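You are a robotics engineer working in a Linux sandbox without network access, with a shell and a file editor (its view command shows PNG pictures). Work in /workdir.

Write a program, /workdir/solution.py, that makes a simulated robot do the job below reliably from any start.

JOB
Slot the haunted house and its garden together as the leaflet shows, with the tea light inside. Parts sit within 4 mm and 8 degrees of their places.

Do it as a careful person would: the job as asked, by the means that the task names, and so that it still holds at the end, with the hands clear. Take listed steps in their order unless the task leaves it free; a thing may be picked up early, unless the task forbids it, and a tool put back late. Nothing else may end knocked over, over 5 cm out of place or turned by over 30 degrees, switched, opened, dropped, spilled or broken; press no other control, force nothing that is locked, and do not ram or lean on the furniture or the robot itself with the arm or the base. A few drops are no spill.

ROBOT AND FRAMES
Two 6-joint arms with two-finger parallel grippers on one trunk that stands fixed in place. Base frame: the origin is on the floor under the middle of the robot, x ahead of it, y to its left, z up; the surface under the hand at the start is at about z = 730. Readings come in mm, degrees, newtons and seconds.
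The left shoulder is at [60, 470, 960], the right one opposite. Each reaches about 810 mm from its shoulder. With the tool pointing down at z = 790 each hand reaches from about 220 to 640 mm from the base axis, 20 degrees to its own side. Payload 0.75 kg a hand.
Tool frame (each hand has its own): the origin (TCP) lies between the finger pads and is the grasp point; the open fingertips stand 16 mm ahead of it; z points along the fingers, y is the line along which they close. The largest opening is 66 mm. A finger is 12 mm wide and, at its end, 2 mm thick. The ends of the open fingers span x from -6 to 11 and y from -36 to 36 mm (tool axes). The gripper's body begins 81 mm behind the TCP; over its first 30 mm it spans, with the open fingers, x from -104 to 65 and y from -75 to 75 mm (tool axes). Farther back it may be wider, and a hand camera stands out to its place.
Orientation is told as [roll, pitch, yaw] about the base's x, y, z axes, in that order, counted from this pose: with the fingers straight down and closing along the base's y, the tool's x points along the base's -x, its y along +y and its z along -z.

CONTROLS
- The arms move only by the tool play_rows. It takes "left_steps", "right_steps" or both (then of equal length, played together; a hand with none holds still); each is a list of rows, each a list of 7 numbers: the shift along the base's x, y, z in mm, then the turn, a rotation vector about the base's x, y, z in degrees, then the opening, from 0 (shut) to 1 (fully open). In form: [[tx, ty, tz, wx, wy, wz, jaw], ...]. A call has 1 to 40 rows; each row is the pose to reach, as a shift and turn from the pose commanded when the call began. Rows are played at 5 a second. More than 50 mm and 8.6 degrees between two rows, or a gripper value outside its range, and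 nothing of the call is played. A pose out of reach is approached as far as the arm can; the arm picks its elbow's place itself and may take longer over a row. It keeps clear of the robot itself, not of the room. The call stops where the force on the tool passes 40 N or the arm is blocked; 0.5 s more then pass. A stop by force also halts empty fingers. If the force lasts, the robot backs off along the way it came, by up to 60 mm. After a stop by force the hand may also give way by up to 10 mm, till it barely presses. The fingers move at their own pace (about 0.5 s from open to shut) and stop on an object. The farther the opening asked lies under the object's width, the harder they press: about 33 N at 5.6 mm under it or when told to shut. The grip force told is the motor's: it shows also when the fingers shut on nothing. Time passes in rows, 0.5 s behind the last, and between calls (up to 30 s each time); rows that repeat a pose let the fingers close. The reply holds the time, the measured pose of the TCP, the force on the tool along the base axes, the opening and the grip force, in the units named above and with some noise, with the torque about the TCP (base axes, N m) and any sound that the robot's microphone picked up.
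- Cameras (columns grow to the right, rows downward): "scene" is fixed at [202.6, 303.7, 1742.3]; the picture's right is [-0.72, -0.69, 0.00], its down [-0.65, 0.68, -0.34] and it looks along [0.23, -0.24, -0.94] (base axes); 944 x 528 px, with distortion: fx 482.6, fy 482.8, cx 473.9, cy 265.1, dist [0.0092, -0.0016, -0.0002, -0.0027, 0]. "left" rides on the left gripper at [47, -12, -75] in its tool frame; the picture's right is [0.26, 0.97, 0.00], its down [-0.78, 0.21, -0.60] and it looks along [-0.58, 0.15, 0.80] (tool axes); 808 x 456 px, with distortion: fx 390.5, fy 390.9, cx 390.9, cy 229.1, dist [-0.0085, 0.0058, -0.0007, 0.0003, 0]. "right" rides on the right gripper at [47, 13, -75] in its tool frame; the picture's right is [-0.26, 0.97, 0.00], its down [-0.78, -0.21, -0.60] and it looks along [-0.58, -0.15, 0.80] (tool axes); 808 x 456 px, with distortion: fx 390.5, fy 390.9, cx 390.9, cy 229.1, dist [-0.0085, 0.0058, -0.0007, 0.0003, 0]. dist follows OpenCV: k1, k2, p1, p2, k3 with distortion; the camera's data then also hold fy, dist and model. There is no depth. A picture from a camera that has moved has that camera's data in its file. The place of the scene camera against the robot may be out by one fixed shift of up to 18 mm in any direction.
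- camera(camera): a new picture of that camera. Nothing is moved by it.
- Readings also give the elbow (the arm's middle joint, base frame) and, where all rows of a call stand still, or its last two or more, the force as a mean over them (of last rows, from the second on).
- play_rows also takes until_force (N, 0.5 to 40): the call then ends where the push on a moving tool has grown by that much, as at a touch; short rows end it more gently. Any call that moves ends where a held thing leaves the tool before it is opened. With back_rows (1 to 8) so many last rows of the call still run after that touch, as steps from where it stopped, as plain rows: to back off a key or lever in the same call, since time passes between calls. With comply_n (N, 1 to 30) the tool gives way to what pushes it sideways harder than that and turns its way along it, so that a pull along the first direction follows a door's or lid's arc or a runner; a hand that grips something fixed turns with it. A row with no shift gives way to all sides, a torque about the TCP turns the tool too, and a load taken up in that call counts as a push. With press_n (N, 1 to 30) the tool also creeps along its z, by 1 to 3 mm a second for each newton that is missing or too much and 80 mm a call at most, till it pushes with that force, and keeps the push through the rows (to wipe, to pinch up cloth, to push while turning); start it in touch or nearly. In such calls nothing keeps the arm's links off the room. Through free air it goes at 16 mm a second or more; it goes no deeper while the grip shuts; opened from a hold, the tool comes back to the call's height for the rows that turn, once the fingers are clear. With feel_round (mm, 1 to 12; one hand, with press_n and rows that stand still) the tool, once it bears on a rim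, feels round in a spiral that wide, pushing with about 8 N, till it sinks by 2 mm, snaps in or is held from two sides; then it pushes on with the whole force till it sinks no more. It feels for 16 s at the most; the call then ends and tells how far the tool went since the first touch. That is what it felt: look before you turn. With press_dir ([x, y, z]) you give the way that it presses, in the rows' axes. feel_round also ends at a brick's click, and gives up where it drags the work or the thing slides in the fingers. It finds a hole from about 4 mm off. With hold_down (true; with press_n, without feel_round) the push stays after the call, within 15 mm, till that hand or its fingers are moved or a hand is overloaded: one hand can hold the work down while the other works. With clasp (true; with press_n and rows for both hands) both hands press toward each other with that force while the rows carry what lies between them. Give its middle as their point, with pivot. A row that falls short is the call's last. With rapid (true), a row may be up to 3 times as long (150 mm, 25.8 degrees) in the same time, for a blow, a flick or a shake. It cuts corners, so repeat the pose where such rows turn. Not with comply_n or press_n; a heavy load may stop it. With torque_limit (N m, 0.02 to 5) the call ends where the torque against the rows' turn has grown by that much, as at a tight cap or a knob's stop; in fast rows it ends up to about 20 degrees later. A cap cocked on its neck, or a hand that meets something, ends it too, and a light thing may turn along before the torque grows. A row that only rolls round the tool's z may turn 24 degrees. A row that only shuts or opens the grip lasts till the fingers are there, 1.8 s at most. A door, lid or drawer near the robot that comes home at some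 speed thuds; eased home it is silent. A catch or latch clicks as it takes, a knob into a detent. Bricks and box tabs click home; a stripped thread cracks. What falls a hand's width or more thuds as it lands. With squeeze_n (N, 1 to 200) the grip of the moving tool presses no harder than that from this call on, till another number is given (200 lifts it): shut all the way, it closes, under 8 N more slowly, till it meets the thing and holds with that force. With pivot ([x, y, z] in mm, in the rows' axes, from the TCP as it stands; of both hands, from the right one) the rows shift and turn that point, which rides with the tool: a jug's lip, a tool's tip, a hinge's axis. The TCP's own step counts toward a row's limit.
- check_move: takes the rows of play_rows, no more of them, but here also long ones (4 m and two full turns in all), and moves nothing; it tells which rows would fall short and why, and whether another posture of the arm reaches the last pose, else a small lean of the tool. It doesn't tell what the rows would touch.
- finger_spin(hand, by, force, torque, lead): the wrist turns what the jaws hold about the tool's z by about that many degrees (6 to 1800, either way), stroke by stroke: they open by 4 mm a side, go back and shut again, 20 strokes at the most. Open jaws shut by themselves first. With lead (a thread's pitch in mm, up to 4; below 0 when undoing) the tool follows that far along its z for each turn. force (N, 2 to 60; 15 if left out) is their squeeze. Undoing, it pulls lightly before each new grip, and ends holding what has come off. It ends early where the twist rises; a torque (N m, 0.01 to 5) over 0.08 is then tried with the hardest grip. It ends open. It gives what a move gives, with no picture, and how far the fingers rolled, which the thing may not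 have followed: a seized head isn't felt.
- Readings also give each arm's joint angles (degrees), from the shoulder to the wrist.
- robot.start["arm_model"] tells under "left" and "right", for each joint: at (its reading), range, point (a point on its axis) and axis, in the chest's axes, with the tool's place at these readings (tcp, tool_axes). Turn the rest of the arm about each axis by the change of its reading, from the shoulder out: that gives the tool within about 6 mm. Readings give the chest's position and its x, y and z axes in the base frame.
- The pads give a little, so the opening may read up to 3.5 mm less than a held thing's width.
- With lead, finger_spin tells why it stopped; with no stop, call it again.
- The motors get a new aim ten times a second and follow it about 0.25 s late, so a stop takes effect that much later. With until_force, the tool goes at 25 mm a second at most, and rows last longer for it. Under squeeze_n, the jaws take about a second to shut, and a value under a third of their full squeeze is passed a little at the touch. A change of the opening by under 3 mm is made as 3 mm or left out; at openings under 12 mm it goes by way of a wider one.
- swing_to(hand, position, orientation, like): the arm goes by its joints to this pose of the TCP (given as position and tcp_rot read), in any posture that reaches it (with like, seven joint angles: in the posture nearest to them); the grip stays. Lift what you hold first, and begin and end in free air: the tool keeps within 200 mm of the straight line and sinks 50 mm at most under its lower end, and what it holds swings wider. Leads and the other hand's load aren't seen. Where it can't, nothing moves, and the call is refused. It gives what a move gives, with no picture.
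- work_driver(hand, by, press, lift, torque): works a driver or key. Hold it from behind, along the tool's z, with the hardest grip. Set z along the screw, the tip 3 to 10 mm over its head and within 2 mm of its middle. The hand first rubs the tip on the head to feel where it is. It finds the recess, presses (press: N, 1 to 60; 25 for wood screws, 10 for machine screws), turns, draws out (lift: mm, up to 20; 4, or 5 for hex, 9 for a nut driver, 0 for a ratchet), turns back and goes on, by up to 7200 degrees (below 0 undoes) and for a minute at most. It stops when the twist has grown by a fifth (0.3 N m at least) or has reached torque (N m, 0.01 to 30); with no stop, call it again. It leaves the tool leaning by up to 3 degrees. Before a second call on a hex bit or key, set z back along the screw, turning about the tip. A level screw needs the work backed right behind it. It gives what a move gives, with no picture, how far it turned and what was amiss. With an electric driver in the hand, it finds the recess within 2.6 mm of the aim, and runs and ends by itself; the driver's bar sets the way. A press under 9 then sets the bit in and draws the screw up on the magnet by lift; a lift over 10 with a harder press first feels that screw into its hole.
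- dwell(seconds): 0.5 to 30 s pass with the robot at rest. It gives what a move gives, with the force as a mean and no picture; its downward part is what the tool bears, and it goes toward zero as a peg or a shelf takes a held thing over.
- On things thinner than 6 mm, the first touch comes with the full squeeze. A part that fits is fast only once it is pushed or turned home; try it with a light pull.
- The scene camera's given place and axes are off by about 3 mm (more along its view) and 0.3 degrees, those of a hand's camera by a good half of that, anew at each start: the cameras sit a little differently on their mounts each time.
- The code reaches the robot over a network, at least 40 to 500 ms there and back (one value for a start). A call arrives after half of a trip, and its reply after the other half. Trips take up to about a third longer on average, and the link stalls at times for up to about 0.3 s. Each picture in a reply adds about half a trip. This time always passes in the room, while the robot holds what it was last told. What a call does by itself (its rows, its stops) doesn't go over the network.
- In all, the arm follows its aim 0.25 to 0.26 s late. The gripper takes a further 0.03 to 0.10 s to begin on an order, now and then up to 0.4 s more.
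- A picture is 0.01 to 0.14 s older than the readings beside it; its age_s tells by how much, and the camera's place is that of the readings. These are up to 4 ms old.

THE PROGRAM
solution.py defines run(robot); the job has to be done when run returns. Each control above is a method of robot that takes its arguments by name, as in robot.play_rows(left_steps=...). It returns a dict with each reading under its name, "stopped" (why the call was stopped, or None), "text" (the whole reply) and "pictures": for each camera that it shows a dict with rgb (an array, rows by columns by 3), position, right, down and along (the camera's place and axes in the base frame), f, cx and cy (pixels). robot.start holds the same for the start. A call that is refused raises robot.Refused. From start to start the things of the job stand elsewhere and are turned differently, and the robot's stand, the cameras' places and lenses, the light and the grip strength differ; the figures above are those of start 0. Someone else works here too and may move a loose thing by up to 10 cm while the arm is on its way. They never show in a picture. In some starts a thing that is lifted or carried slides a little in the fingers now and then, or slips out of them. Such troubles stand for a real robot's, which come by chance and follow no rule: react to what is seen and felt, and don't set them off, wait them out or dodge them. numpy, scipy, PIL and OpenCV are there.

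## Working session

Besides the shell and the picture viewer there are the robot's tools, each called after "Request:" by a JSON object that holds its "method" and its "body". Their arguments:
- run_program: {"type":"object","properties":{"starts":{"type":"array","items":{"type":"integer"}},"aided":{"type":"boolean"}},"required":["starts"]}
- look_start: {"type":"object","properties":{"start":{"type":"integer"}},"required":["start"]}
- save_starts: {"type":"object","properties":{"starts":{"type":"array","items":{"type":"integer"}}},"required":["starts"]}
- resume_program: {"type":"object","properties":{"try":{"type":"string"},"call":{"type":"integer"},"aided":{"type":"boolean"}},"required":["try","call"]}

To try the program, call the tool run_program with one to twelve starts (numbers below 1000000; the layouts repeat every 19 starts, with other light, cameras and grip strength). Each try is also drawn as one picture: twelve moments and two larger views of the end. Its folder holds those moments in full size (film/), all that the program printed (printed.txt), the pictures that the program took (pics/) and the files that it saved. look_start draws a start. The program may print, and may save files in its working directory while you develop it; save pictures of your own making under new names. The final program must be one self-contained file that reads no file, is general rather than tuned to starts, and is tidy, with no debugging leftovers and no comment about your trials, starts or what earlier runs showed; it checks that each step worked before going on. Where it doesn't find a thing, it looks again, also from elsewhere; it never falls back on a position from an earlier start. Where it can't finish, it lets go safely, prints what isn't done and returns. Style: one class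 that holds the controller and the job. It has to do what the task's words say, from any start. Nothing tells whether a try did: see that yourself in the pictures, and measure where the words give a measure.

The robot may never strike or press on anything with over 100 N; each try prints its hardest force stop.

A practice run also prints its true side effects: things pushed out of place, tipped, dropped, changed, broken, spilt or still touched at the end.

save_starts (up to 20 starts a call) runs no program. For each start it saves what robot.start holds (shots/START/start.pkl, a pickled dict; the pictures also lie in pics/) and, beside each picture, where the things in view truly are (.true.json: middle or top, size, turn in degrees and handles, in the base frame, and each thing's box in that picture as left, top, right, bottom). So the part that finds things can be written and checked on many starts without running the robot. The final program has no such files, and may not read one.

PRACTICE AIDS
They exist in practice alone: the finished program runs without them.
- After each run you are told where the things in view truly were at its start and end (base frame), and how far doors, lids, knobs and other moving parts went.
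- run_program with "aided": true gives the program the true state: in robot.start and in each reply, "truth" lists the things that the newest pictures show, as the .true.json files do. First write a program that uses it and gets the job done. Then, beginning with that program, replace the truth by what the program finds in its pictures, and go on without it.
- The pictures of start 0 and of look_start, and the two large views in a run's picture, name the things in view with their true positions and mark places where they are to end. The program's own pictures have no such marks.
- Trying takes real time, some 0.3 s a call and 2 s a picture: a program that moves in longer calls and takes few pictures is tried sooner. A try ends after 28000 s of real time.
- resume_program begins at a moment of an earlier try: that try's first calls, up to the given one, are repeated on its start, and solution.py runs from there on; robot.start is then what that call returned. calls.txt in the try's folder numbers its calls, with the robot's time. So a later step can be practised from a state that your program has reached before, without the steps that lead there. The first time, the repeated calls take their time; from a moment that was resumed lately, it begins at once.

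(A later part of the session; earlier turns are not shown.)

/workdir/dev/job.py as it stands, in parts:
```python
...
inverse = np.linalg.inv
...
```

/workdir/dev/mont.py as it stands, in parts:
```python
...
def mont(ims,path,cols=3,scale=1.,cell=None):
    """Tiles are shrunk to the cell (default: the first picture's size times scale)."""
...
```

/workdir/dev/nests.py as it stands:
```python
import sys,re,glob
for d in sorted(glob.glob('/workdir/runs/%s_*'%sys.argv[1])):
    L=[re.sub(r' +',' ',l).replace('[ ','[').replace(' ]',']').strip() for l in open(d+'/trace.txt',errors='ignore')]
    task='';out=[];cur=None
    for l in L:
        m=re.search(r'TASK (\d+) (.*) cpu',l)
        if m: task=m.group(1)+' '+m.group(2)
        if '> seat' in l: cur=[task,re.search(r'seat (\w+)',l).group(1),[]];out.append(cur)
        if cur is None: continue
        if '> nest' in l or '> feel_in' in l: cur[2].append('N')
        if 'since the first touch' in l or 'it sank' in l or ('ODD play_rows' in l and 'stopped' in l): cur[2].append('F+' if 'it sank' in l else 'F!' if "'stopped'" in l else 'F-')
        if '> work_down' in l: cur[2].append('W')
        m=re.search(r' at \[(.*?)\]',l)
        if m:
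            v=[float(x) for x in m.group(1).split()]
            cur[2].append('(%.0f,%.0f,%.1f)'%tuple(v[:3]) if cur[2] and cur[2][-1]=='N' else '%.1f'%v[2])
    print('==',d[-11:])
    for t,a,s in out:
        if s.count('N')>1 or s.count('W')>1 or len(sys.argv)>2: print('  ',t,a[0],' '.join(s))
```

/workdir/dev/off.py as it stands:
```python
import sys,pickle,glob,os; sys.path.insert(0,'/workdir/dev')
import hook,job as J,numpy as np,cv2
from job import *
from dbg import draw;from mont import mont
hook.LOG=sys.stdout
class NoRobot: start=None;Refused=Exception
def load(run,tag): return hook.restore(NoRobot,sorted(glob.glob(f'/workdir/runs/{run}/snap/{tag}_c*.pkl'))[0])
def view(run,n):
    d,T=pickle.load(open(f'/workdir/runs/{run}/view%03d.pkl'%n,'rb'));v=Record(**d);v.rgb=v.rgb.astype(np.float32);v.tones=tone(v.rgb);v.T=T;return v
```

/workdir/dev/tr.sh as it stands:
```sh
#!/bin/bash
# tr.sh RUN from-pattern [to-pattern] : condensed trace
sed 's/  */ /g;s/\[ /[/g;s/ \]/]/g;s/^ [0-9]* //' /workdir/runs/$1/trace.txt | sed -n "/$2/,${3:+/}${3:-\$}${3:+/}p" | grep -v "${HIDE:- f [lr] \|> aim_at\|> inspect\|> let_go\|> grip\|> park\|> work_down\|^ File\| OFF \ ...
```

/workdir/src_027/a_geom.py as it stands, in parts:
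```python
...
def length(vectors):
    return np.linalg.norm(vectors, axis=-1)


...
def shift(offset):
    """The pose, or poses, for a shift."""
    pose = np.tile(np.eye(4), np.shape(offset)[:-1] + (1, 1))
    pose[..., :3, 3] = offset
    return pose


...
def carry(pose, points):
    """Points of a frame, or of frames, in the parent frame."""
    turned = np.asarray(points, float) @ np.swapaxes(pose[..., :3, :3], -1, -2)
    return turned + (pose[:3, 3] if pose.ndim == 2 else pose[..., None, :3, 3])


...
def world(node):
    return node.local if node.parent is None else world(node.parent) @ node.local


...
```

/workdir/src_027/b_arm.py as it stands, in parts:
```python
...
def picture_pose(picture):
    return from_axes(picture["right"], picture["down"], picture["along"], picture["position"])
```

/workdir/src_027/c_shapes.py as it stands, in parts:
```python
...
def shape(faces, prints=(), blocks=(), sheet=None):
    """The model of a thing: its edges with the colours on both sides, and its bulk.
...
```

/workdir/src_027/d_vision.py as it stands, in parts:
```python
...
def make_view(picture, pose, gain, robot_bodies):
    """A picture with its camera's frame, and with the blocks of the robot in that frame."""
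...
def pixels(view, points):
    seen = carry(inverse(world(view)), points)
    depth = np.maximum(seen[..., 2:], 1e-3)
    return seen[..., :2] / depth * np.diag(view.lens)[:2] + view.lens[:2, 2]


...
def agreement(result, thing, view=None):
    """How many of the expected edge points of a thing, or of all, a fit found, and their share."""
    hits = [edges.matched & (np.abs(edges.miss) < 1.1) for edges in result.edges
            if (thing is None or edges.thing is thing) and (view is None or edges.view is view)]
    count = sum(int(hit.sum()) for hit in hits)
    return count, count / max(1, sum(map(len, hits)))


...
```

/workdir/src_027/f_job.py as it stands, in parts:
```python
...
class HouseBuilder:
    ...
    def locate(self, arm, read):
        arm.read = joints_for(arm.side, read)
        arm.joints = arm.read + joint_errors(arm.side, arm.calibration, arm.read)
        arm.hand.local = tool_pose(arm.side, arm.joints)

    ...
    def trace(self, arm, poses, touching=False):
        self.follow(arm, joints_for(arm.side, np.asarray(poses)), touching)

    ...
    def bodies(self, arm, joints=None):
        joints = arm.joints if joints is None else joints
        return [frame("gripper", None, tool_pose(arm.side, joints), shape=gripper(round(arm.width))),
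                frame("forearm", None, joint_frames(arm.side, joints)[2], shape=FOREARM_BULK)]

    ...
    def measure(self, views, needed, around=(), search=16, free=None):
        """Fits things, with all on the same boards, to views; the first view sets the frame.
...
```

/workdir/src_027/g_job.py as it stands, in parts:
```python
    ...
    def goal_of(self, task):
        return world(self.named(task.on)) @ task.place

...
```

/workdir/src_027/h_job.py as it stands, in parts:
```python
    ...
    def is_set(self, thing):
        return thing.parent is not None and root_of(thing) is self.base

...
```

```bash
cd /workdir; python3 dev/nests.py 027 | cut -c1-200
```

```text
== 027_start57
   1 window wall l N (-1,-2,9.1) F+ N (1,-0,7.3) W 0.3
   6 bat r N (2,-3,8.1) F- N (-1,-1,6.9) W 6.7 N (-0,-3,-1.1) W -1.0
   6 bat l N (0,-1,8.0) F- N (-0,-2,8.1) F- N (-0,-1,6.9) W 6.0 N (-0,1,4.1) W -8.3 N (0,-1,8.2) F- N (-0,0,5.3) W -3.9
== 027_start59
   5 roof r 14.9 W 3.3 0.0 W -0.3 W 0.6
   6 bat r N (-1,-1,6.8) W -1.7 W -1.7 W -0.7
   8 cap r N (0,-0,1.8) W 1.2 W 1.9
   12 gravestone r N (1,0,8.8) F- N (0,1,8.8) F- N (1,1,8.7) F- N (0,1,8.8) F- N (1,1,9.0) F- N (0,1,8.7) F-
   12 gravestone r N (-0,-1,8.6) F- N (1,1,8.6) F- N (1,2,8.5) F+ N (0,1,8.8) F- N (1,1,8.4) F- N (0,2,8.3) F-
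   13 pumpkin r N (0,1,8.9) F- N (-0,-0,9.3) F+ W 0.1
   14 ghost r N (1,-1,6.3) W 5.8 N (1,0,9.3) F- W 5.6 N (0,-0,9.5) F- W 5.3 N (0,1,9.8) F- N (-10,-2,17.0) F+ N (-9,-3,14.9) F-
   14 ghost l N (0,-2,9.4) F+ N (-0,0,0.4) W 0.3
   15 fence l N (1,2,6.9) W 6.1 N (1,3,6.8) W -2.3
   16 fence r N (0,1,8.6) F+ N (-0,-1,4.1) W 0.3
== 027_start64
   1 window wall l N (-1,1,8.7) F- N (-2,2,8.6) F- N (-0,2,5.4) W -0.0
   5 roof l 11.3 W 2.0 -0.3 W 0.1 W 0.3
   6 bat r N (-1,1,7.5) W 6.9 N (-1,1,8.6) F+ W 0.8 W -0.0 N (0,1,4.8) W -5.8 N (-1,0,7.9) F+ W 1.8 N (-1,-0,9.3) F+ W -6.3
   6 bat r W -0.1 W -0.0 W -1.4
   6 bat r N (-0,2,9.3) F- N (-1,1,9.1) F- N (-0,-1,4.1) W 0.5
   6 bat r W -0.2 N (-0,0,6.5) W -4.3 N (-1,1,8.3) F- N (0,0,6.6) W -0.4 N (0,0,6.4) W -3.0 N (0,2,8.2) F+ W 0.6
   6 bat r N (1,4,7.9) F- N (-0,4,7.6) F- N (-1,1,7.9) F+ W -0.7 W -1.0 N (1,4,7.5) F- N (-1,2,7.0) W 5.9
   6 bat r N (-1,2,7.7) F- N (0,2,7.7) F- N (-1,-0,3.3) W -1.1
   8 cap r N (-3,1,9.4) N (-3,-2,9.1) N (-2,-1,11.7) N (1,-4,8.6) N (-5,3,9.3) N (-4,-3,10.4)
   9 black tree r N (1,5,11.0) F- N (-0,2,11.5) F+ N (-1,2,11.2) F- N (1,5,10.5) F+ N (-0,-1,9.2) F+ W 0.8
   10 brown tree r 106.7 W 96.8 102.2 111.7 W 99.5 91.2 80.5 68.4 62.1 51.9 48.5 W 48.1 W 48.2 W 48.3 W 47.8
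== 027_start65
   2 door wall l N (1,1,8.5) F+ W 0.8 W -0.8
   3 side wall l 67.2 W 61.7 58.0 W 52.6 43.2 35.4 25.8 15.2 4.5 1.1 W 0.9
   5 roof l 15.9 W 4.2 -0.1 W 0.6
   6 bat r N (1,-3,7.8) F- N (-3,-2,8.0) F- N (-1,-1,7.7) F- N (-1,-4,7.9) F- N (-0,-1,0.1) W -0.4
   8 cap r N (-3,4,14.7) N (-1,1,3.9) W 0.7
   9 black tree r N (1,-1,9.5) F+ N (-1,0,9.4) F+ N (-0,1,9.2) F- N (2,2,9.3) F- N (0,0,9.4) F+ N (-0,0,9.4) F-
   10 brown tree r 106.6 W 96.0 85.2 73.7 61.8 54.4 54.7 W 42.5 32.2 22.4 10.7 0.6 0.8
   13 pumpkin l N (-1,3,9.1) F- N (-2,1,8.5) F- N (-1,1,8.1) F- W 1.9 W 5.9 N (8,3,10.2) F- N (13,5,15.1) F-
== 027_start69
   1 window wall l N (1,1,9.0) F+ W 1.2 W -0.2
   10 brown tree r 106.2 W 94.8 84.0 73.4 63.5 52.4 47.8 47.7 W 47.0 W 25.5 15.2 4.8 0.3
   11 gravestone r N (-1,-1,5.7) W 0.8 W 1.8
   12 gravestone r N (2,0,9.1) F- N (0,0,9.7) F+ N (5,0,9.8) F- N (2,0,9.8) F- N (2,0,10.3) F- N (2,-1,10.3) F+
   12 gravestone r N (2,1,2.9) W 1.3 N (3,-1,10.4) F+ W 1.3 N (2,2,4.1) W 1.8 N (3,-0,11.0) F+ W 2.0 N (3,-1,10.4) F+ N (2,2,4.4) W 1.6
   12 gravestone r N (2,2,5.0) W 2.4 N (2,-1,11.6) F+ W 2.5 N (1,2,4.7) W 2.3 N (1,2,5.5) W 2.5 N (2,-2,11.7) F- N (1,-0,10.9) F+
   12 gravestone r N (2,-0,10.4) F+ W 1.3 W 2.9 W 5.9 W 5.4 W 6.5 W 6.3
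== 027_start75
   5 roof r 18.3 W 8.6 1.1 W 0.3
   6 bat r N (0,3,8.8) F- W -0.4 W 0.0 W -0.3
   13 pumpkin r N (-0,2,9.1) F- N (-1,0,5.2) W 0.1
   6 bat r W 0.1 W -1.1
== 027_start77
   8 cap l N (-0,-2,5.1) W 0.2 W 0.6
   10 brown tree r 105.2 W 94.2 80.4 69.9 59.7 48.5 47.8 W 25.7 13.0 0.9 0.4
   11 gravestone r N (-0,-1,9.6) F+ W 0.3 W 1.3
   13 pumpkin l N (-1,-5,9.9) F+ N (-2,-1,8.1) F+ N (-1,-0,7.9) F+ N (-2,-1,8.1) F+ N (-1,-0,7.9) F+ N (-1,-1,8.0) F+
   16 fence l N (1,-2,9.2) F- N (0,2,9.2) F- N (-1,1,7.1) W 0.2
== 027_start78
   0 tea light r N (1,1,0.7) W 0.6 W 3.9 N (-2,2,3.3) N (-0,1,2.8) N (0,1,0.5) W 0.7
   3 side wall l 62.7 W 49.5 41.0 30.7 28.5 64.3 W 52.9 41.6 30.1 20.5 19.3 63.0 W 50.4 39.0 27.6 18.5 18.7 64.3 W 53.9 41.6 29.9 29.6 64.2 W 52.8 40.6 28.8 27.9 66.5 W 53.6 42.0 29.1 28.5
   5 roof r 18.4 W 9.7 3.0 1.0 W 2.3 W 1.4
   6 bat r N (2,1,15.4) F- W 7.3 N (3,3,8.8) F+ W -0.9 N (3,3,20.9) F+ W 8.1 N (4,2,8.2) F- N (2,2,8.9) F- N (2,2,8.8) F-
   6 bat r N (2,1,6.8) W 5.6 N (2,3,9.7) F- N (3,2,8.0) F+ W 6.0 N (3,2,9.1) F- N (1,-0,8.8) F- W
== 027_start80
   0 tea light l N (2,-1,4.0) N (2,-1,3.8) N (2,-1,3.9) N (0,-0,0.3) W 0.2
   3 side wall l 64.7 W 52.6 41.0 30.4 29.6 W 17.7 6.5 0.4
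   6 bat r N (-2,-2,11.3) F- N (-1,1,7.9) F- N (-0,0,7.8) F- W -1.5
   7 tower r N (0,-3,9.9) N (-1,-1,9.9) N (-0,0,4.2) W 4.3
   11 gravestone r N (-1,-1,8.7) F- N (-2,0,8.8) F+ W -0.0
   13 pumpkin r N (0,-2,8.5) F- N (1,-1,8.8) F- N (1,-1,8.9) F+ W -0.4
   15 fence l N (1,3,9.3) F- N (1,-2,12.8) F+ N (2,-1,14.5) F- N (1,-0,14.1) F- N (0,0,12.7) F+ W 3.6 W 0.9
== 027_start82
   2 door wall l N (-2,1,9.2) F- W 6.5 W 0.1
   4 side wall r 67.3 W 58.6 48.8 38.8 30.2 29.3 68.7 W 58.8 48.8 38.4 28.3 17.0 8.8 0.0 -1.2
   6 bat r N (-0,3,8.7) F- N (-0,2,7.9) F+ W -0.7
== 027_start85
   1 window wall l N (-1,-1,8.5) F+ W 1.2 W 0.1
   2 door wall l N (0,1,9.0) F- N (-0,0,8.5) F- N (-0,1,9.0) F- N (-0,-2,7.3) W 6.7 N (-1,0,8.6) F- N (-1,-2,7.1) W -0.4
   15 fence l N (-0,0,4.5) W -1.3 W 0.3
   16 fence l N (1,1,8.9) F+ N (2,-2,3.7) W 0.4
   6 bat r W -1.0 W -0.7 W -0.3
== 027_start91
   5 roof l 13.1 W 1.4 -0.3 W -0.2
   6 bat r N (0,-0,8.0) F+ W -0.7 W -1.8 W -0.8 W -0.3
   8 cap l N (1,1,3.1) W 0.9 W 0.3
   11 gravestone r N (-0,-1,8.2) F- W 0.3 W 1.8
```

```bash
cd /workdir; cat src/b_arm.py; ls runs/027_start69/pics | sed -n '150,175p' | tr '\n' ' '
```

```text
# ---------------------------------------------------------------------- arms

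MIRROR = {"left": -1, "right": 1}
TOOL_DOWN = np.diag([-1.0, 1.0, -1.0, 1.0])
UPPER_ARM, FOREARM, WRIST_TO_TOOL = np.array([59.55, 0, 300]), 300.0, 199.8
JOINT_LOW = np.array([-100, -90, 24, -165, 14, -168])
JOINT_HIGH = np.array([120, 66, 165, 165, 118, 168])
# (joint that carries it, kg, place in that joint's frame)
MASSES = [(1, 0.8, (39, 0, 195)), (2, 0.75, (0, 0, 165)), (5, 0.75, (-20, 0, 95))]
SAG, LOAD_STICTION = np.array([[0, 0.15, 0.18, 0.4, 0, 0], [0, 0.1, 0.12, 0, 0, 0]])
STICTION = np.array([0.1, 0.15, 0.15, 0.22, 0.3, 0.2])
FULL_OPENING, FINGERTIP = 66.0, 16.0


def shoulder(side):
    return np.array([60.0, -470.0 * MIRROR[side], 960.0])


def joint_axes(side):
    roll = MIRROR[side] * Z
    return roll, Y, Y, roll, Y, roll


def joint_frames(side, joints):
    offsets = shoulder(side), 0 * Z, UPPER_ARM, FOREARM * Z, 0 * Z, 0 * Z
    frames, pose = [], np.eye(4)
    for offset, axis, angle in zip(offsets, joint_axes(side), np.moveaxis(joints, -1, 0)):
        pose = pose @ shift(offset) @ turn(axis, angle)
        frames.append(pose)
    return frames


def tool_pose(side, joints):
    return joint_frames(side, joints)[-1] @ shift(WRIST_TO_TOOL * Z)


def joints_for(side, poses):
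    """The joint angles for tool poses, elbow up; NaN where out of reach."""
    wrist = poses[..., :3, 3] - WRIST_TO_TOOL * poses[..., :3, 2] - shoulder(side)
    span, upper = length(wrist), length(UPPER_ARM)
    crook = np.degrees(np.arctan2(UPPER_ARM[0], UPPER_ARM[2]))
    with np.errstate(invalid="ignore"):
        bend = np.arccos((span ** 2 - upper ** 2 - FOREARM ** 2) / (2 * upper * FOREARM))
        rise = np.arccos((span ** 2 + upper ** 2 - FOREARM ** 2) / (2 * upper * span))
    waist, elbow = heading(wrist), np.degrees(bend) + crook
    lift = angle_between(wrist, Z) - np.degrees(rise) - crook
    rest = turn(Y, -lift - elbow) @ turn(Z, -waist) @ poses
    twist, pitch = heading(rest[..., :3, 2]), angle_between(rest[..., :3, 2], Z)
    roll = heading(rest[..., 2, :2] * (-1, 1))
    sign = MIRROR[side]
    return np.stack([sign * waist, lift, elbow, sign * twist, pitch, sign * roll], axis=-1)


def joint_room(joints):
    """How far the joints are from their nearest limit; below zero beyond it."""
    room = np.minimum(joints - JOINT_LOW, JOINT_HIGH - joints).min(-1)
    short_of_forearm = 95 + 1.2 * np.maximum(0, 150 - np.abs(joints[..., 5])) - joints[..., 4]
    return np.nan_to_num(np.minimum(room, short_of_forearm), nan=-99.0)


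def strain(joints):
    """A cost for postures near the limits; infinite well beyond them."""
    room = joint_room(joints)
    cost = (np.maximum(0, 24 - room) / 14) ** 2 + (np.maximum(0, 5 - room) / 3) ** 2
    return np.where(room > -4, cost, np.inf)


def gravity_loads(side, joints, masses=MASSES):
    """The torque of the arm's own weight, or of other masses, on each joint, in N m."""
    frames = joint_frames(side, joints)
    loads = np.zeros(np.shape(joints))
    for carrier, mass, place in masses:
        centre = frames[carrier][..., :3, :] @ (*place, 1)
        for j, axis in enumerate(joint_axes(side)[:carrier + 1]):
            lever, hinge = centre - frames[j][..., :3, 3], frames[j][..., :3, :3] @ axis
            moment = lever[..., 0] * hinge[..., 1] - lever[..., 1] * hinge[..., 0]
            loads[..., j] += 0.00981 * mass * moment
    return loads


def joint_errors(side, calibration, joints):
    """How far the links stand from the motors' readings: offsets, and flex under load."""
    return calibration[:6] + calibration[6:12] * gravity_loads(side, joints)


def joint_lag(side, joints, ways):
    """How far the soft joints rest from their command after moving the given ways (-1 to 1)."""
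    loads = gravity_loads(side, joints)
    return SAG * loads - ways * (STICTION + LOAD_STICTION * np.abs(loads))


def yielding_way(side, joints, point):
    """The way that a point of the tool gives under a weight. The soft arm presses straight down
    when its command creeps this way."""
    loads = gravity_loads(side, joints, [(5, 1, point + WRIST_TO_TOOL * Z)])
    ends = carry(tool_pose(side, np.array([joints, joints + SAG * loads])), [point])
    return unit(ends[1, 0] - ends[0, 0])


def read_pose(reply, side):
    pose = shift(reply[side + "_position"])
    pose[:3, :3] = Rotation.from_euler("xyz", reply[side + "_tcp_rot"], degrees=True).as_matrix()
    return pose @ TOOL_DOWN


def picture_pose(picture):
    return from_axes(picture["right"], picture["down"], picture["along"], picture["position"])


258_left.png 266_left.json 266_left.png 267_right.json 267_right.png 272_left.json 272_left.png 273_right.json 273_right.png 277_right.json 277_right.png 279_right.json 279_right.png 283_right.json 283_right.png 287_right.json 287_right.png 294_right.json 294_right.png 295_left.json 295_left.png 300_right.json 300_right.png 301_left.json 301_left.png 305_left.json 
```

```bash
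cd /workdir; W=200 dev/tr.sh 027_start69 "TASK 12" "doesn't go home" | head -32; ls runs/027_start69/pics | grep png | awk -F_ '$1>425 && $1<480' | tr '\n' ' '
```

```text
c434 TASK 12 gravestone cpu 105
c434 > set_part gravestone
c434 > keep_track gravestone
c437 M112 ok [138] 592/0.94 | gravestone 67/0.97 [-1.6 -0.6 -0.6 0.2 -0.1 0.3] | rack 402/1.00 [0.1 -1.5 -0.7 0.1 0. 0.1]
c437 > advance gravestone gravestone
c437 PLAN gravestone right straight 0.5 tcp [-4. 0. 31.] dir [0.26 0. -0.97]
c441 M113 ok [139] 203/0.97 | gravestone 45/0.92 [1.3 0.4 0.8 -0.2 0.2 0.1] | rack 75/1.00 [-0.3 0.6 0.4 -0.1 0.1 -0.]
c443 > lift right rack
c445 M114 ok [140] 148/0.98 | rack 65/1.00 [-2.6 0.1 0.5 -0.1 -0. 0.9]
c445 > seat right gravestone
c449 M115 ok [141, 142] 1406/0.83 | gravestone 12/0.57 36/0.71 [1.9 -0.6 3.1 -0.2 0.3 0.] | base 188/0.96 640/0.91 [-0.2 0.8 0.9 0.1 -0.2 -0.2]
c449 > feel_in right
c450 at [1.8 0.1 9.1 0.1 -0.1 -0.1] aim [0. 0. 6. 0. 0. 0.]
c451 ODD play_rows {'the right tool went since the first touch': [-6.8, -6.0, -0.1]}
c454 M116 ok [143, 144] 1329/0.84 | gravestone 2/0.10 31/0.61 [-0.2 -0.4 1. -0. -0.3 0.] | base 154/0.96 599/0.90 [-0.3 0. 0.5 0. 0.1 -0.1]
c454 > feel_in right
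c455 at [0.5 0.4 9.7 -0.3 -0.4 -0.1] aim [0. 0. 6. 0. 0. 0.]
c456 ODD play_rows {'stopped': 'stopped in row 3 (right hand): it sank and bears again, or is held from two sides; the commanded pose is now the measured one', 'the right tool wen
c459 M117 ok [145, 146] 1333/0.83 | gravestone 8/0.38 31/0.62 [-0.1 -0.7 0. -0.1 -0.3 -0.2] | base 149/0.94 601/0.91 [-0.1 0.2 -0.1 -0. 0. 0.]
c459 > feel_in right
c460 at [4.8 0.1 9.8 -0.2 -0.9 -0.2] aim [0. 0. 6. 0. 0. 0.]
c461 ODD play_rows {'the right tool went since the first touch': [-5.2, -9.6, 0.0]}
c464 M118 ok [147, 148] 1310/0.83 | gravestone 10/0.48 29/0.58 [-0.3 -0.1 0. -0. 1.6 -0.3] | base 144/0.95 592/0.91 [0.2 -0.2 -0. -0. 0. 0.]
c464 > feel_in right
c465 at [2.3 0.1 9.8 -0.3 -0.7 -0.2] aim [0. 0. 6. 0. 0. 0.]
c466 ODD play_rows {'the right tool went since the first touch': [-6.4, -10.3, 0.0]}
c469 M119 ok [149, 150] 1353/0.84 | gravestone 8/0.40 33/0.66 [0.3 1.2 0.9 0.4 -1. -0.] | base 150/0.94 608/0.91 [-0.3 0.2 -0.2 0. -0.1 -0.]
c469 > feel_in right
c470 at [2.4 0.4 10.3 -0.4 -0.5 -0.3] aim [0. 0. 6. 0. 0. 0.]
c471 ODD play_rows {'the right tool went since the first touch': [-8.1, -6.3, 0.0]}
c474 M120 ok [151, 152] 1342/0.84 | gravestone 11/0.55 34/0.68 [-0. 0.1 0.3 0.1 -0. 0.3] | base 155/0.95 599/0.92 [-0.1 -0.2 0.1 0. 0. -0.]
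c474 > feel_in right
427_right.png 428_left.png 438_right.png 439_left.png 441_right.png 442_left.png 444_right.png 445_left.png 447_right.png 448_left.png 453_right.png 454_left.png 458_left.png 461_right.png 464_right.png 469_right.png 474_right.png 475_left.png 478_right.png 479_left.png 
```

```bash
cd /workdir; python3 - <<'E'
import sys;sys.path.insert(0,'dev')
import cv2;from mont import mont
ims=[cv2.imread('runs/027_start69/pics/'+n) for n in ('458_left.png','461_right.png','464_right.png','469_right.png')]
mont(ims,'pics/g.png',2,1)
E
```

```text
(no output)
```

View /workdir/pics/g.png

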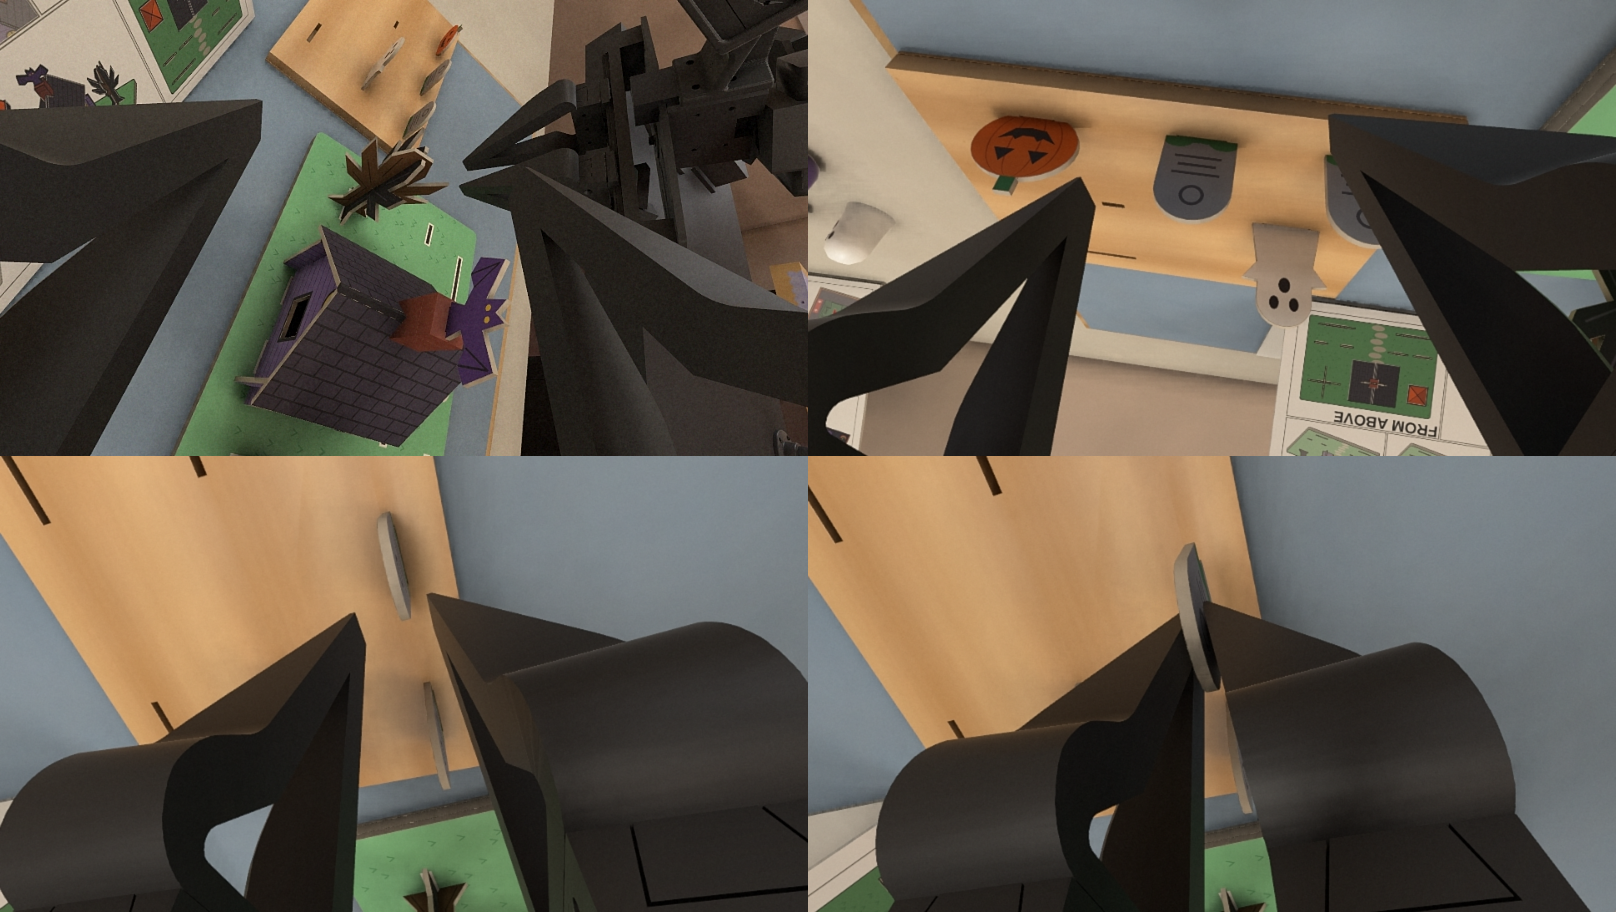

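```bash
cd /workdir; cat > dev/pic.py <<'E'
import sys,glob,os,json;sys.path.insert(0,'/workdir/dev')
import cv2,numpy as np
def names(run): return sorted((f for f in glob.glob(f'/workdir/runs/{run}/pics/*.png') if not os.path.basename(f).startswith('000')),key=lambda f:int(os.path.basename(f).split('_')[0]))
def pic(run,n): return cv2.imread(names(run)[n-1])
if __name__=='__main__':
    from mont import mont
    mont([pic(sys.argv[1],int(n)) for n in sys.argv[4:]],'/workdir/pics/g.png',int(sys.argv[2]),float(sys.argv[3]))
E
python3 - <<'E'
import sys;sys.path.insert(0,'/workdir/dev')
import cv2,numpy as np;from mont import mont;from pic import *
ov=cv2.imread('runs/027_start69/ov/115.jpg')
mont([pic('027_start69',141),pic('027_start69',142),ov[:,:808],ov[:,808:]],'pics/g.png',2,1)
E
```

```text
(no output)
```

View /workdir/pics/g.png

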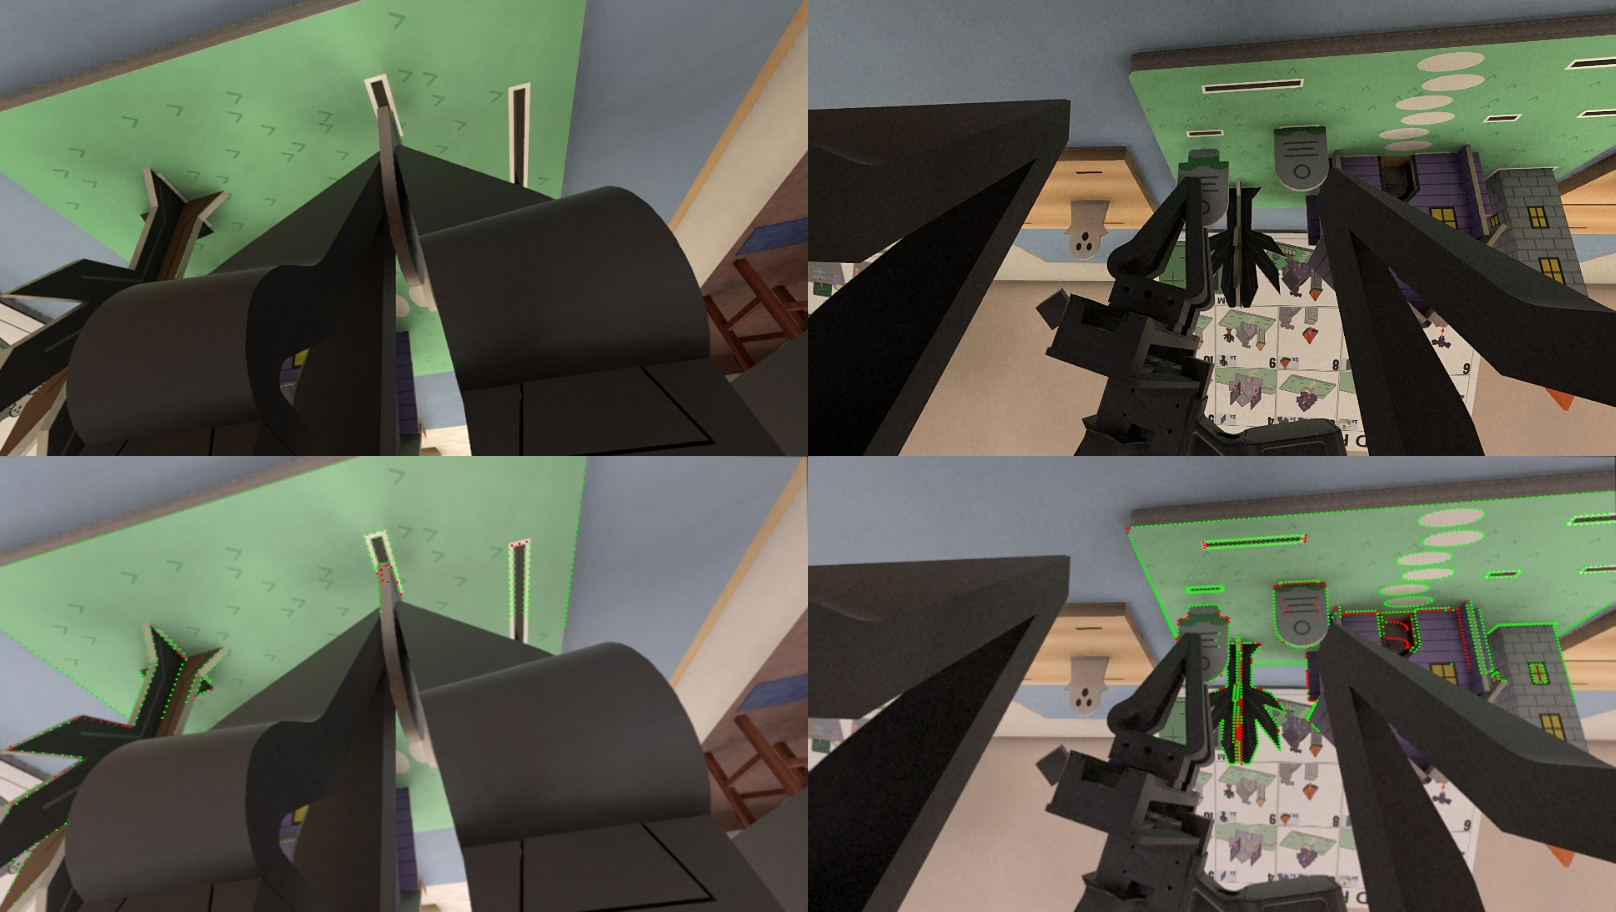

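```bash
cd /workdir; cat runs/027_start69/pics/461_right.json; cat dev/dbg.py; cat > dev/rect.py <<'E'
import sys;sys.path.insert(0,'/workdir/dev')
from off import *;from pic import names
import json
def pview(b,run,n):
    f=names(run)[n-1];d=json.load(open(f[:-4]+'.json'));d['rgb']=cv2.imread(f)[...,::-1].copy()
    arm=b.arms[int('right' in f)];b.locate(arm,picture_pose(d)@inverse(arm.read_mount))
    v=make_view(d,world(arm.hand)@arm.mount,arm.gain,b.bodies(arm));v.side=arm.side;v.n=n;return v
def rectify(v,t,us=(-30,30),vs=(-14,62),k=8,pose=None):
    pose=world(t) if pose is None else pose;side=np.sign(carry(inverse(pose),world(v)[:3,3])[1])
    U,V=np.meshgrid(np.arange(us[0],us[1],1/k),np.arange(vs[1],vs[0],-1/k))
    P=carry(pose,np.stack([U,U*0+1.5*side,V],-1).reshape(-1,3));s=pixels(v,P).reshape(*U.shape,2).astype(np.float32)
    im=np.clip(cv2.remap(v.rgb,s[...,0],s[...,1],cv2.INTER_CUBIC)*1.3,0,255).astype(np.uint8)[...,::-1].copy()
    for p in t.shape.points[np.abs(t.shape.points[:,1]-1.5*side)<.1]: cv2.circle(im,(int((p[0]-us[0])*k),int((vs[1]-p[2])*k)),1,(0,255,255),-1)
    for z in range(-10,vs[1],10): cv2.putText(im,str(z),(0,int((vs[1]-z)*k)+4),0,.35,(255,255,255));cv2.line(im,(18,int((vs[1]-z)*k)),(26,int((vs[1]-z)*k)),(255,255,255))
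    return im
E
grep -a "gravestone [0-9]*/" runs/027_start*/trace.txt | grep -a "rack\|base" | sed 's/  */ /g' | awk '{print}' | grep -a "M[0-9]* ok \[[0-9]*\] " | sed 's/.*027_\(start[0-9]*\).* c\([0-9]*\) M[0-9]* ok \[\([0-9]*\)\].*gravestone \([0-9]*\)\/\([0-9.]*\).*/\4 \5 \1 \3/' | sort -rn | head -12
```

```text
{"position": [336.1, -210.1, 872.7], "right": [-0.029, 0.9866, -0.16], "down": [0.4969, 0.1531, 0.8542], "along": [0.8673, -0.0547, -0.4947], "f": 390.5, "cx": 390.9, "cy": 229.1, "fy": 390.9, "dist": [-0.0085, 0.0058, -0.0007, 0.0003, 0], "model": "radial", "age_s": 0.028}import cv2,numpy as np
import job as J
np.set_printoptions(suppress=True,precision=2,linewidth=200)
def draw(v,es,k=1,gain=1.0,crop=False,gamma=.75):
    im=cv2.resize((255*np.clip(v.rgb*gain/255,0,1)**gamma).astype(np.uint8),None,fx=k,fy=k,interpolation=cv2.INTER_CUBIC)[...,::-1].copy();A=[]
    for e in es:
        if e.view is not v: continue
        uv=J.pixels(v,J.carry(J.world(e.thing),e.points));ok=e.matched&(np.abs(e.miss)<1.1) if hasattr(e,'miss') else np.ones(len(uv),bool);A.append(uv)
        for p,o in zip(uv,ok): cv2.circle(im,tuple(np.round(((p+.5)*k-.5)*8).astype(int)),6 if k>1 else 4,(0,255,0) if o else (0,0,255),-1,cv2.LINE_AA,3)
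    if crop and A:
        A=np.vstack(A);lo=np.maximum(A.min(0)-15,0)*k;hi=(A.max(0)+15)*k;im=im[int(lo[1]):int(hi[1]),int(lo[0]):int(hi[0])]
    return im
106 0.95 start69 128
103 0.90 start77 131
92 0.96 start85 157
67 0.97 start69 138
67 0.94 start85 158
67 0.93 start85 150
67 0.93 start80 139
66 0.94 start80 149
66 0.94 start65 159
66 0.86 start65 167
65 0.94 start65 174
65 0.92 start77 141
```

```bash
cd /workdir; cat > /tmp/r.py <<'E'
import sys;sys.path.insert(0,'/workdir/dev')
from rect import *
ims=[]
for run,tag,n in (('027_start69','t12',138),('027_start85','t12',158),('027_start85','t11',150),('027_start80','t11',139),('027_start80','t12',149),('027_start65','t11',159)):
    b=load(run,tag);v=pview(b,run,n)
    gs=[t for t in b.things if t.name=='gravestone' and t.parent.name=='rack']
    b.measure([v],[],gs,24)
    for t in gs:
        if b.measure([v],[t]): ims.append(rectify(v,t,(-22,22),(-4,48),9))
cv2.imwrite('pics/g.png',np.vstack([np.hstack(ims[:4]),np.hstack((ims+ims)[4:8])]))
E
python3 /tmp/r.py | cut -c1-150
```

```text
     0 c434  M112 ok [138] 271/0.98 | gravestone 63/0.98 [-1.4 -0.4 -0.4  0.3 -0.1  0.4] | rack 208/0.98 [-0.1 -1.4 -0.6  0.2  0.2  0. ]
     0 c434  M113 ok [138] 270/0.98 | gravestone 62/0.98 [-0.  -0.  -0.1 -0.   0.   0. ] | rack 208/0.98 [-0.  0.  0.  0.  0. -0.]
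     0 c500  M126 ok [158] 280/0.92 | gravestone 21/0.95 [-0.   0.1  0.2  0.4 -0.1  0.1] | rack 181/0.98 [-0.4 -1.  -0.3  0.1  0.3  0. ]
     0 c500  M127 ok [158] 279/0.92 | gravestone 20/0.95 [ 0.  -0.1  0.1 -0.2 -0.1  0. ] | rack 181/0.98 [-0. -0.  0.  0.  0.  0.]
     0 c475  M120 ok [150] 161/0.91 | gravestone 61/0.88 [-0.2 -0.   0.1 -0.2  0.1 -0.1] | rack 45/0.94 [-0.4 -1.2  0.2 -0.1 -0.1 -0. ] | gravestone 4
     0 c475  M121 ok [150] 160/0.91 | gravestone 60/0.87 [ 0.   0.1 -0.   0.1 -0.   0. ] | rack 45/0.94 [ 0.   0.  -0.1 -0.  -0.   0.1]
     0 c475  M122 ok [150] 160/0.90 | gravestone 47/0.92 [ 0.1 -0.1 -0.  -0.2 -0.  -0.2] | rack 46/0.94 [-0. -0. -0.  0. -0.  0.]
     0 c418  M123 ok [139] 340/0.88 | gravestone 7/0.26 [-1.8 -0.1 -1.  -0.2 -0.2  0.1] | rack 249/0.98 [ 0.2 -1.8 -1.3  0.2 -0.1  0. ] | gravestone 2
     0 c418  M124 BAD [139] 342/0.88 | gravestone 8/0.29 [ 0.  0.  0. -0.  0.  0.] | rack 249/0.98 [0. 0. 0. 0. 0. 0.]
     0 c418  M125 ok [139] 342/0.88 | gravestone 26/1.00 [-0.   0.4  0.1  0.4 -0.  -0.1] | rack 249/0.98 [-0.  -0.2  0.1  0.2  0.   0.1]
     0 c450  M130 ok [149] 168/0.94 | gravestone 58/0.94 [-0.5  1.2  0.5  0.2  0.  -0. ] | rack 78/0.96 [-1.  -0.8  0.5 -0.1  0.2  0. ]
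     0 c450  M131 ok [149] 167/0.93 | gravestone 57/0.92 [ 0.   0.1  0.   0.1 -0.   0. ] | rack 78/0.96 [ 0.   0.  -0.  -0.1  0.1  0. ]
     0 c477  M149 ok [159] 128/0.94 | gravestone 38/0.93 [ 0.1 -0.3 -0.2  0.3  0.  -0.3] | rack 27/1.00 [-0.   0.1 -0.3 -0.1  0.1 -0.2] | gravestone 6
     0 c477  M150 ok [159] 128/0.94 | gravestone 39/0.95 [-0.   0.  -0.  -0.   0.  -0.1] | rack 27/1.00 [-0.1  0.1 -0.  -0.  -0.  -0. ]
     0 c477  M151 ok [159] 128/0.93 | gravestone 61/0.88 [ 0.1  0.1 -0.2  0.  -0.  -0. ] | rack 28/1.00 [-0.1  0.1 -0.2  0.  -0.  -0. ]
```

View /workdir/pics/g.png

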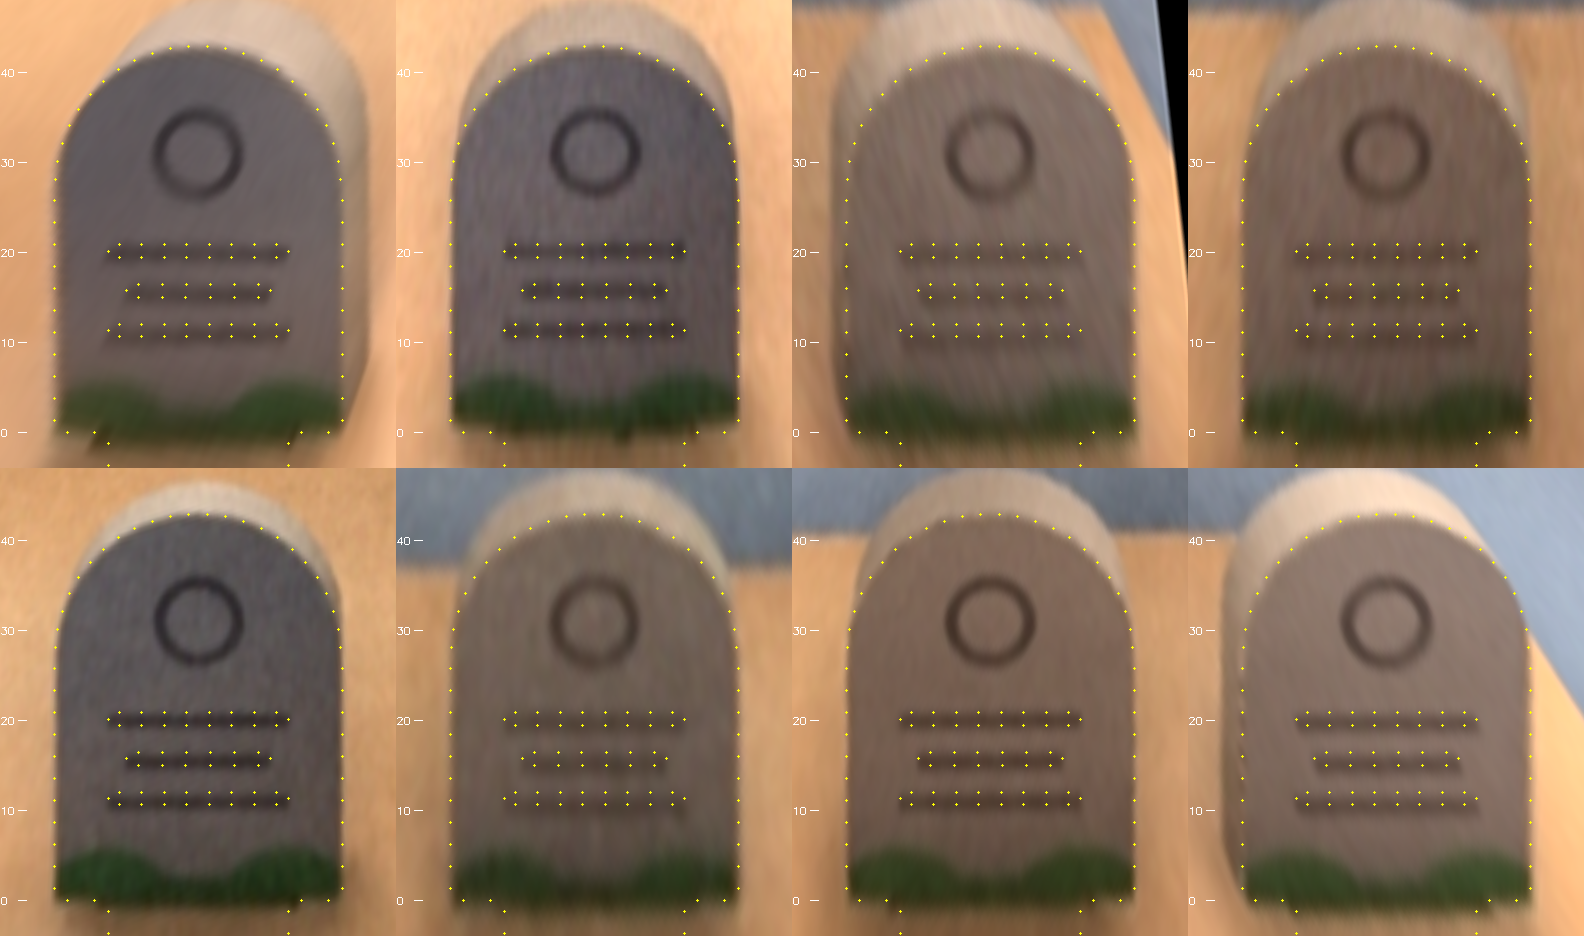

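```bash
cd /workdir; cat > /tmp/r2.py <<'E'
import sys;sys.path.insert(0,'/workdir/dev')
from rect import *
import re
hook.LOG=open('/dev/null','w')
def held_views(run,num):
    L=open(f'/workdir/runs/{run}/trace.txt',errors='ignore').read()
    if f'TASK {num} ' not in L: return None
    s=L[L.index(f'TASK {num} '):];s=s[s.index('> seat'):]
    m=re.search(r'M\d+ ok \[(\d+), (\d+)\]',s);return int(m[1]),int(m[2])
rows=[]
for num in map(int,sys.argv[1:]):
  ims=[]
  for st in (69,85,80,91,77,75,82,59):
    run=f'027_start{st}';vs=held_views(run,num)
    if not vs: continue
    b=load(run,'t%02d'%num);task=LEAFLET[num];v=pview(b,run,vs[1])
    t=[t for t in b.things if t.name==task.name and not b.is_set(t)][0]
    b.measure([v],[b.base],(),24)
    t.parent=None;t.local=shift((task.depth+HOVER)*Z)@b.goal_of(task);t.play=np.array([4,.7,4,.5,4,.5])
    r=b.measure([v],[t],(),16)
    print(run,task.name,r and agreement(r,t),length(world(v)[:3,3]-world(t)[:3,3]).round())
    if r and len(ims)<5: ims.append(rectify(v,t,(-27,27),(-14,36),6))
  rows.append(np.hstack((ims*5)[:5]))
cv2.imwrite('pics/g.png',np.vstack(rows))
E
python3 /tmp/r2.py 6 11 13 14 | cut -c1-150
```

```text
027_start69 bat (76, 0.6495726495726496) 174.0
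027_start85 bat (63, 0.6428571428571429) 256.0
027_start80 bat (59, 0.6555555555555556) 256.0
027_start91 bat (56, 0.6666666666666666) 195.0
027_start77 bat (55, 0.6707317073170732) 217.0
027_start75 bat (92, 0.7666666666666667) 198.0
027_start82 bat (81, 0.6864406779661016) 160.0
027_start59 bat (75, 0.6756756756756757) 180.0
027_start69 gravestone (40, 0.547945205479452) 259.0
027_start85 gravestone (77, 0.6695652173913044) 228.0
027_start80 gravestone (53, 0.654320987654321) 194.0
027_start91 gravestone (44, 0.6111111111111112) 250.0
027_start77 gravestone (42, 0.5753424657534246) 270.0
027_start75 gravestone (40, 0.5063291139240507) 220.0
027_start82 gravestone (35, 0.4605263157894737) 285.0
027_start59 gravestone (52, 0.65) 225.0
027_start85 pumpkin None 268.0
027_start80 pumpkin (86, 0.6466165413533834) 285.0
027_start91 pumpkin (66, 0.825) 174.0
027_start77 pumpkin (48, 0.676056338028169) 196.0
027_start75 pumpkin (79, 0.632) 286.0
027_start82 pumpkin (91, 0.6791044776119403) 286.0
027_start59 pumpkin (70, 0.603448275862069) 287.0
027_start85 ghost (89, 0.7739130434782608) 244.0
027_start80 ghost (75, 0.8064516129032258) 168.0
027_start91 ghost (84, 0.75) 191.0
027_start77 ghost None 253.0
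027_start75 ghost (76, 0.6909090909090909) 226.0
027_start82 ghost (83, 0.7477477477477478) 236.0
027_start59 ghost None 288.0
```

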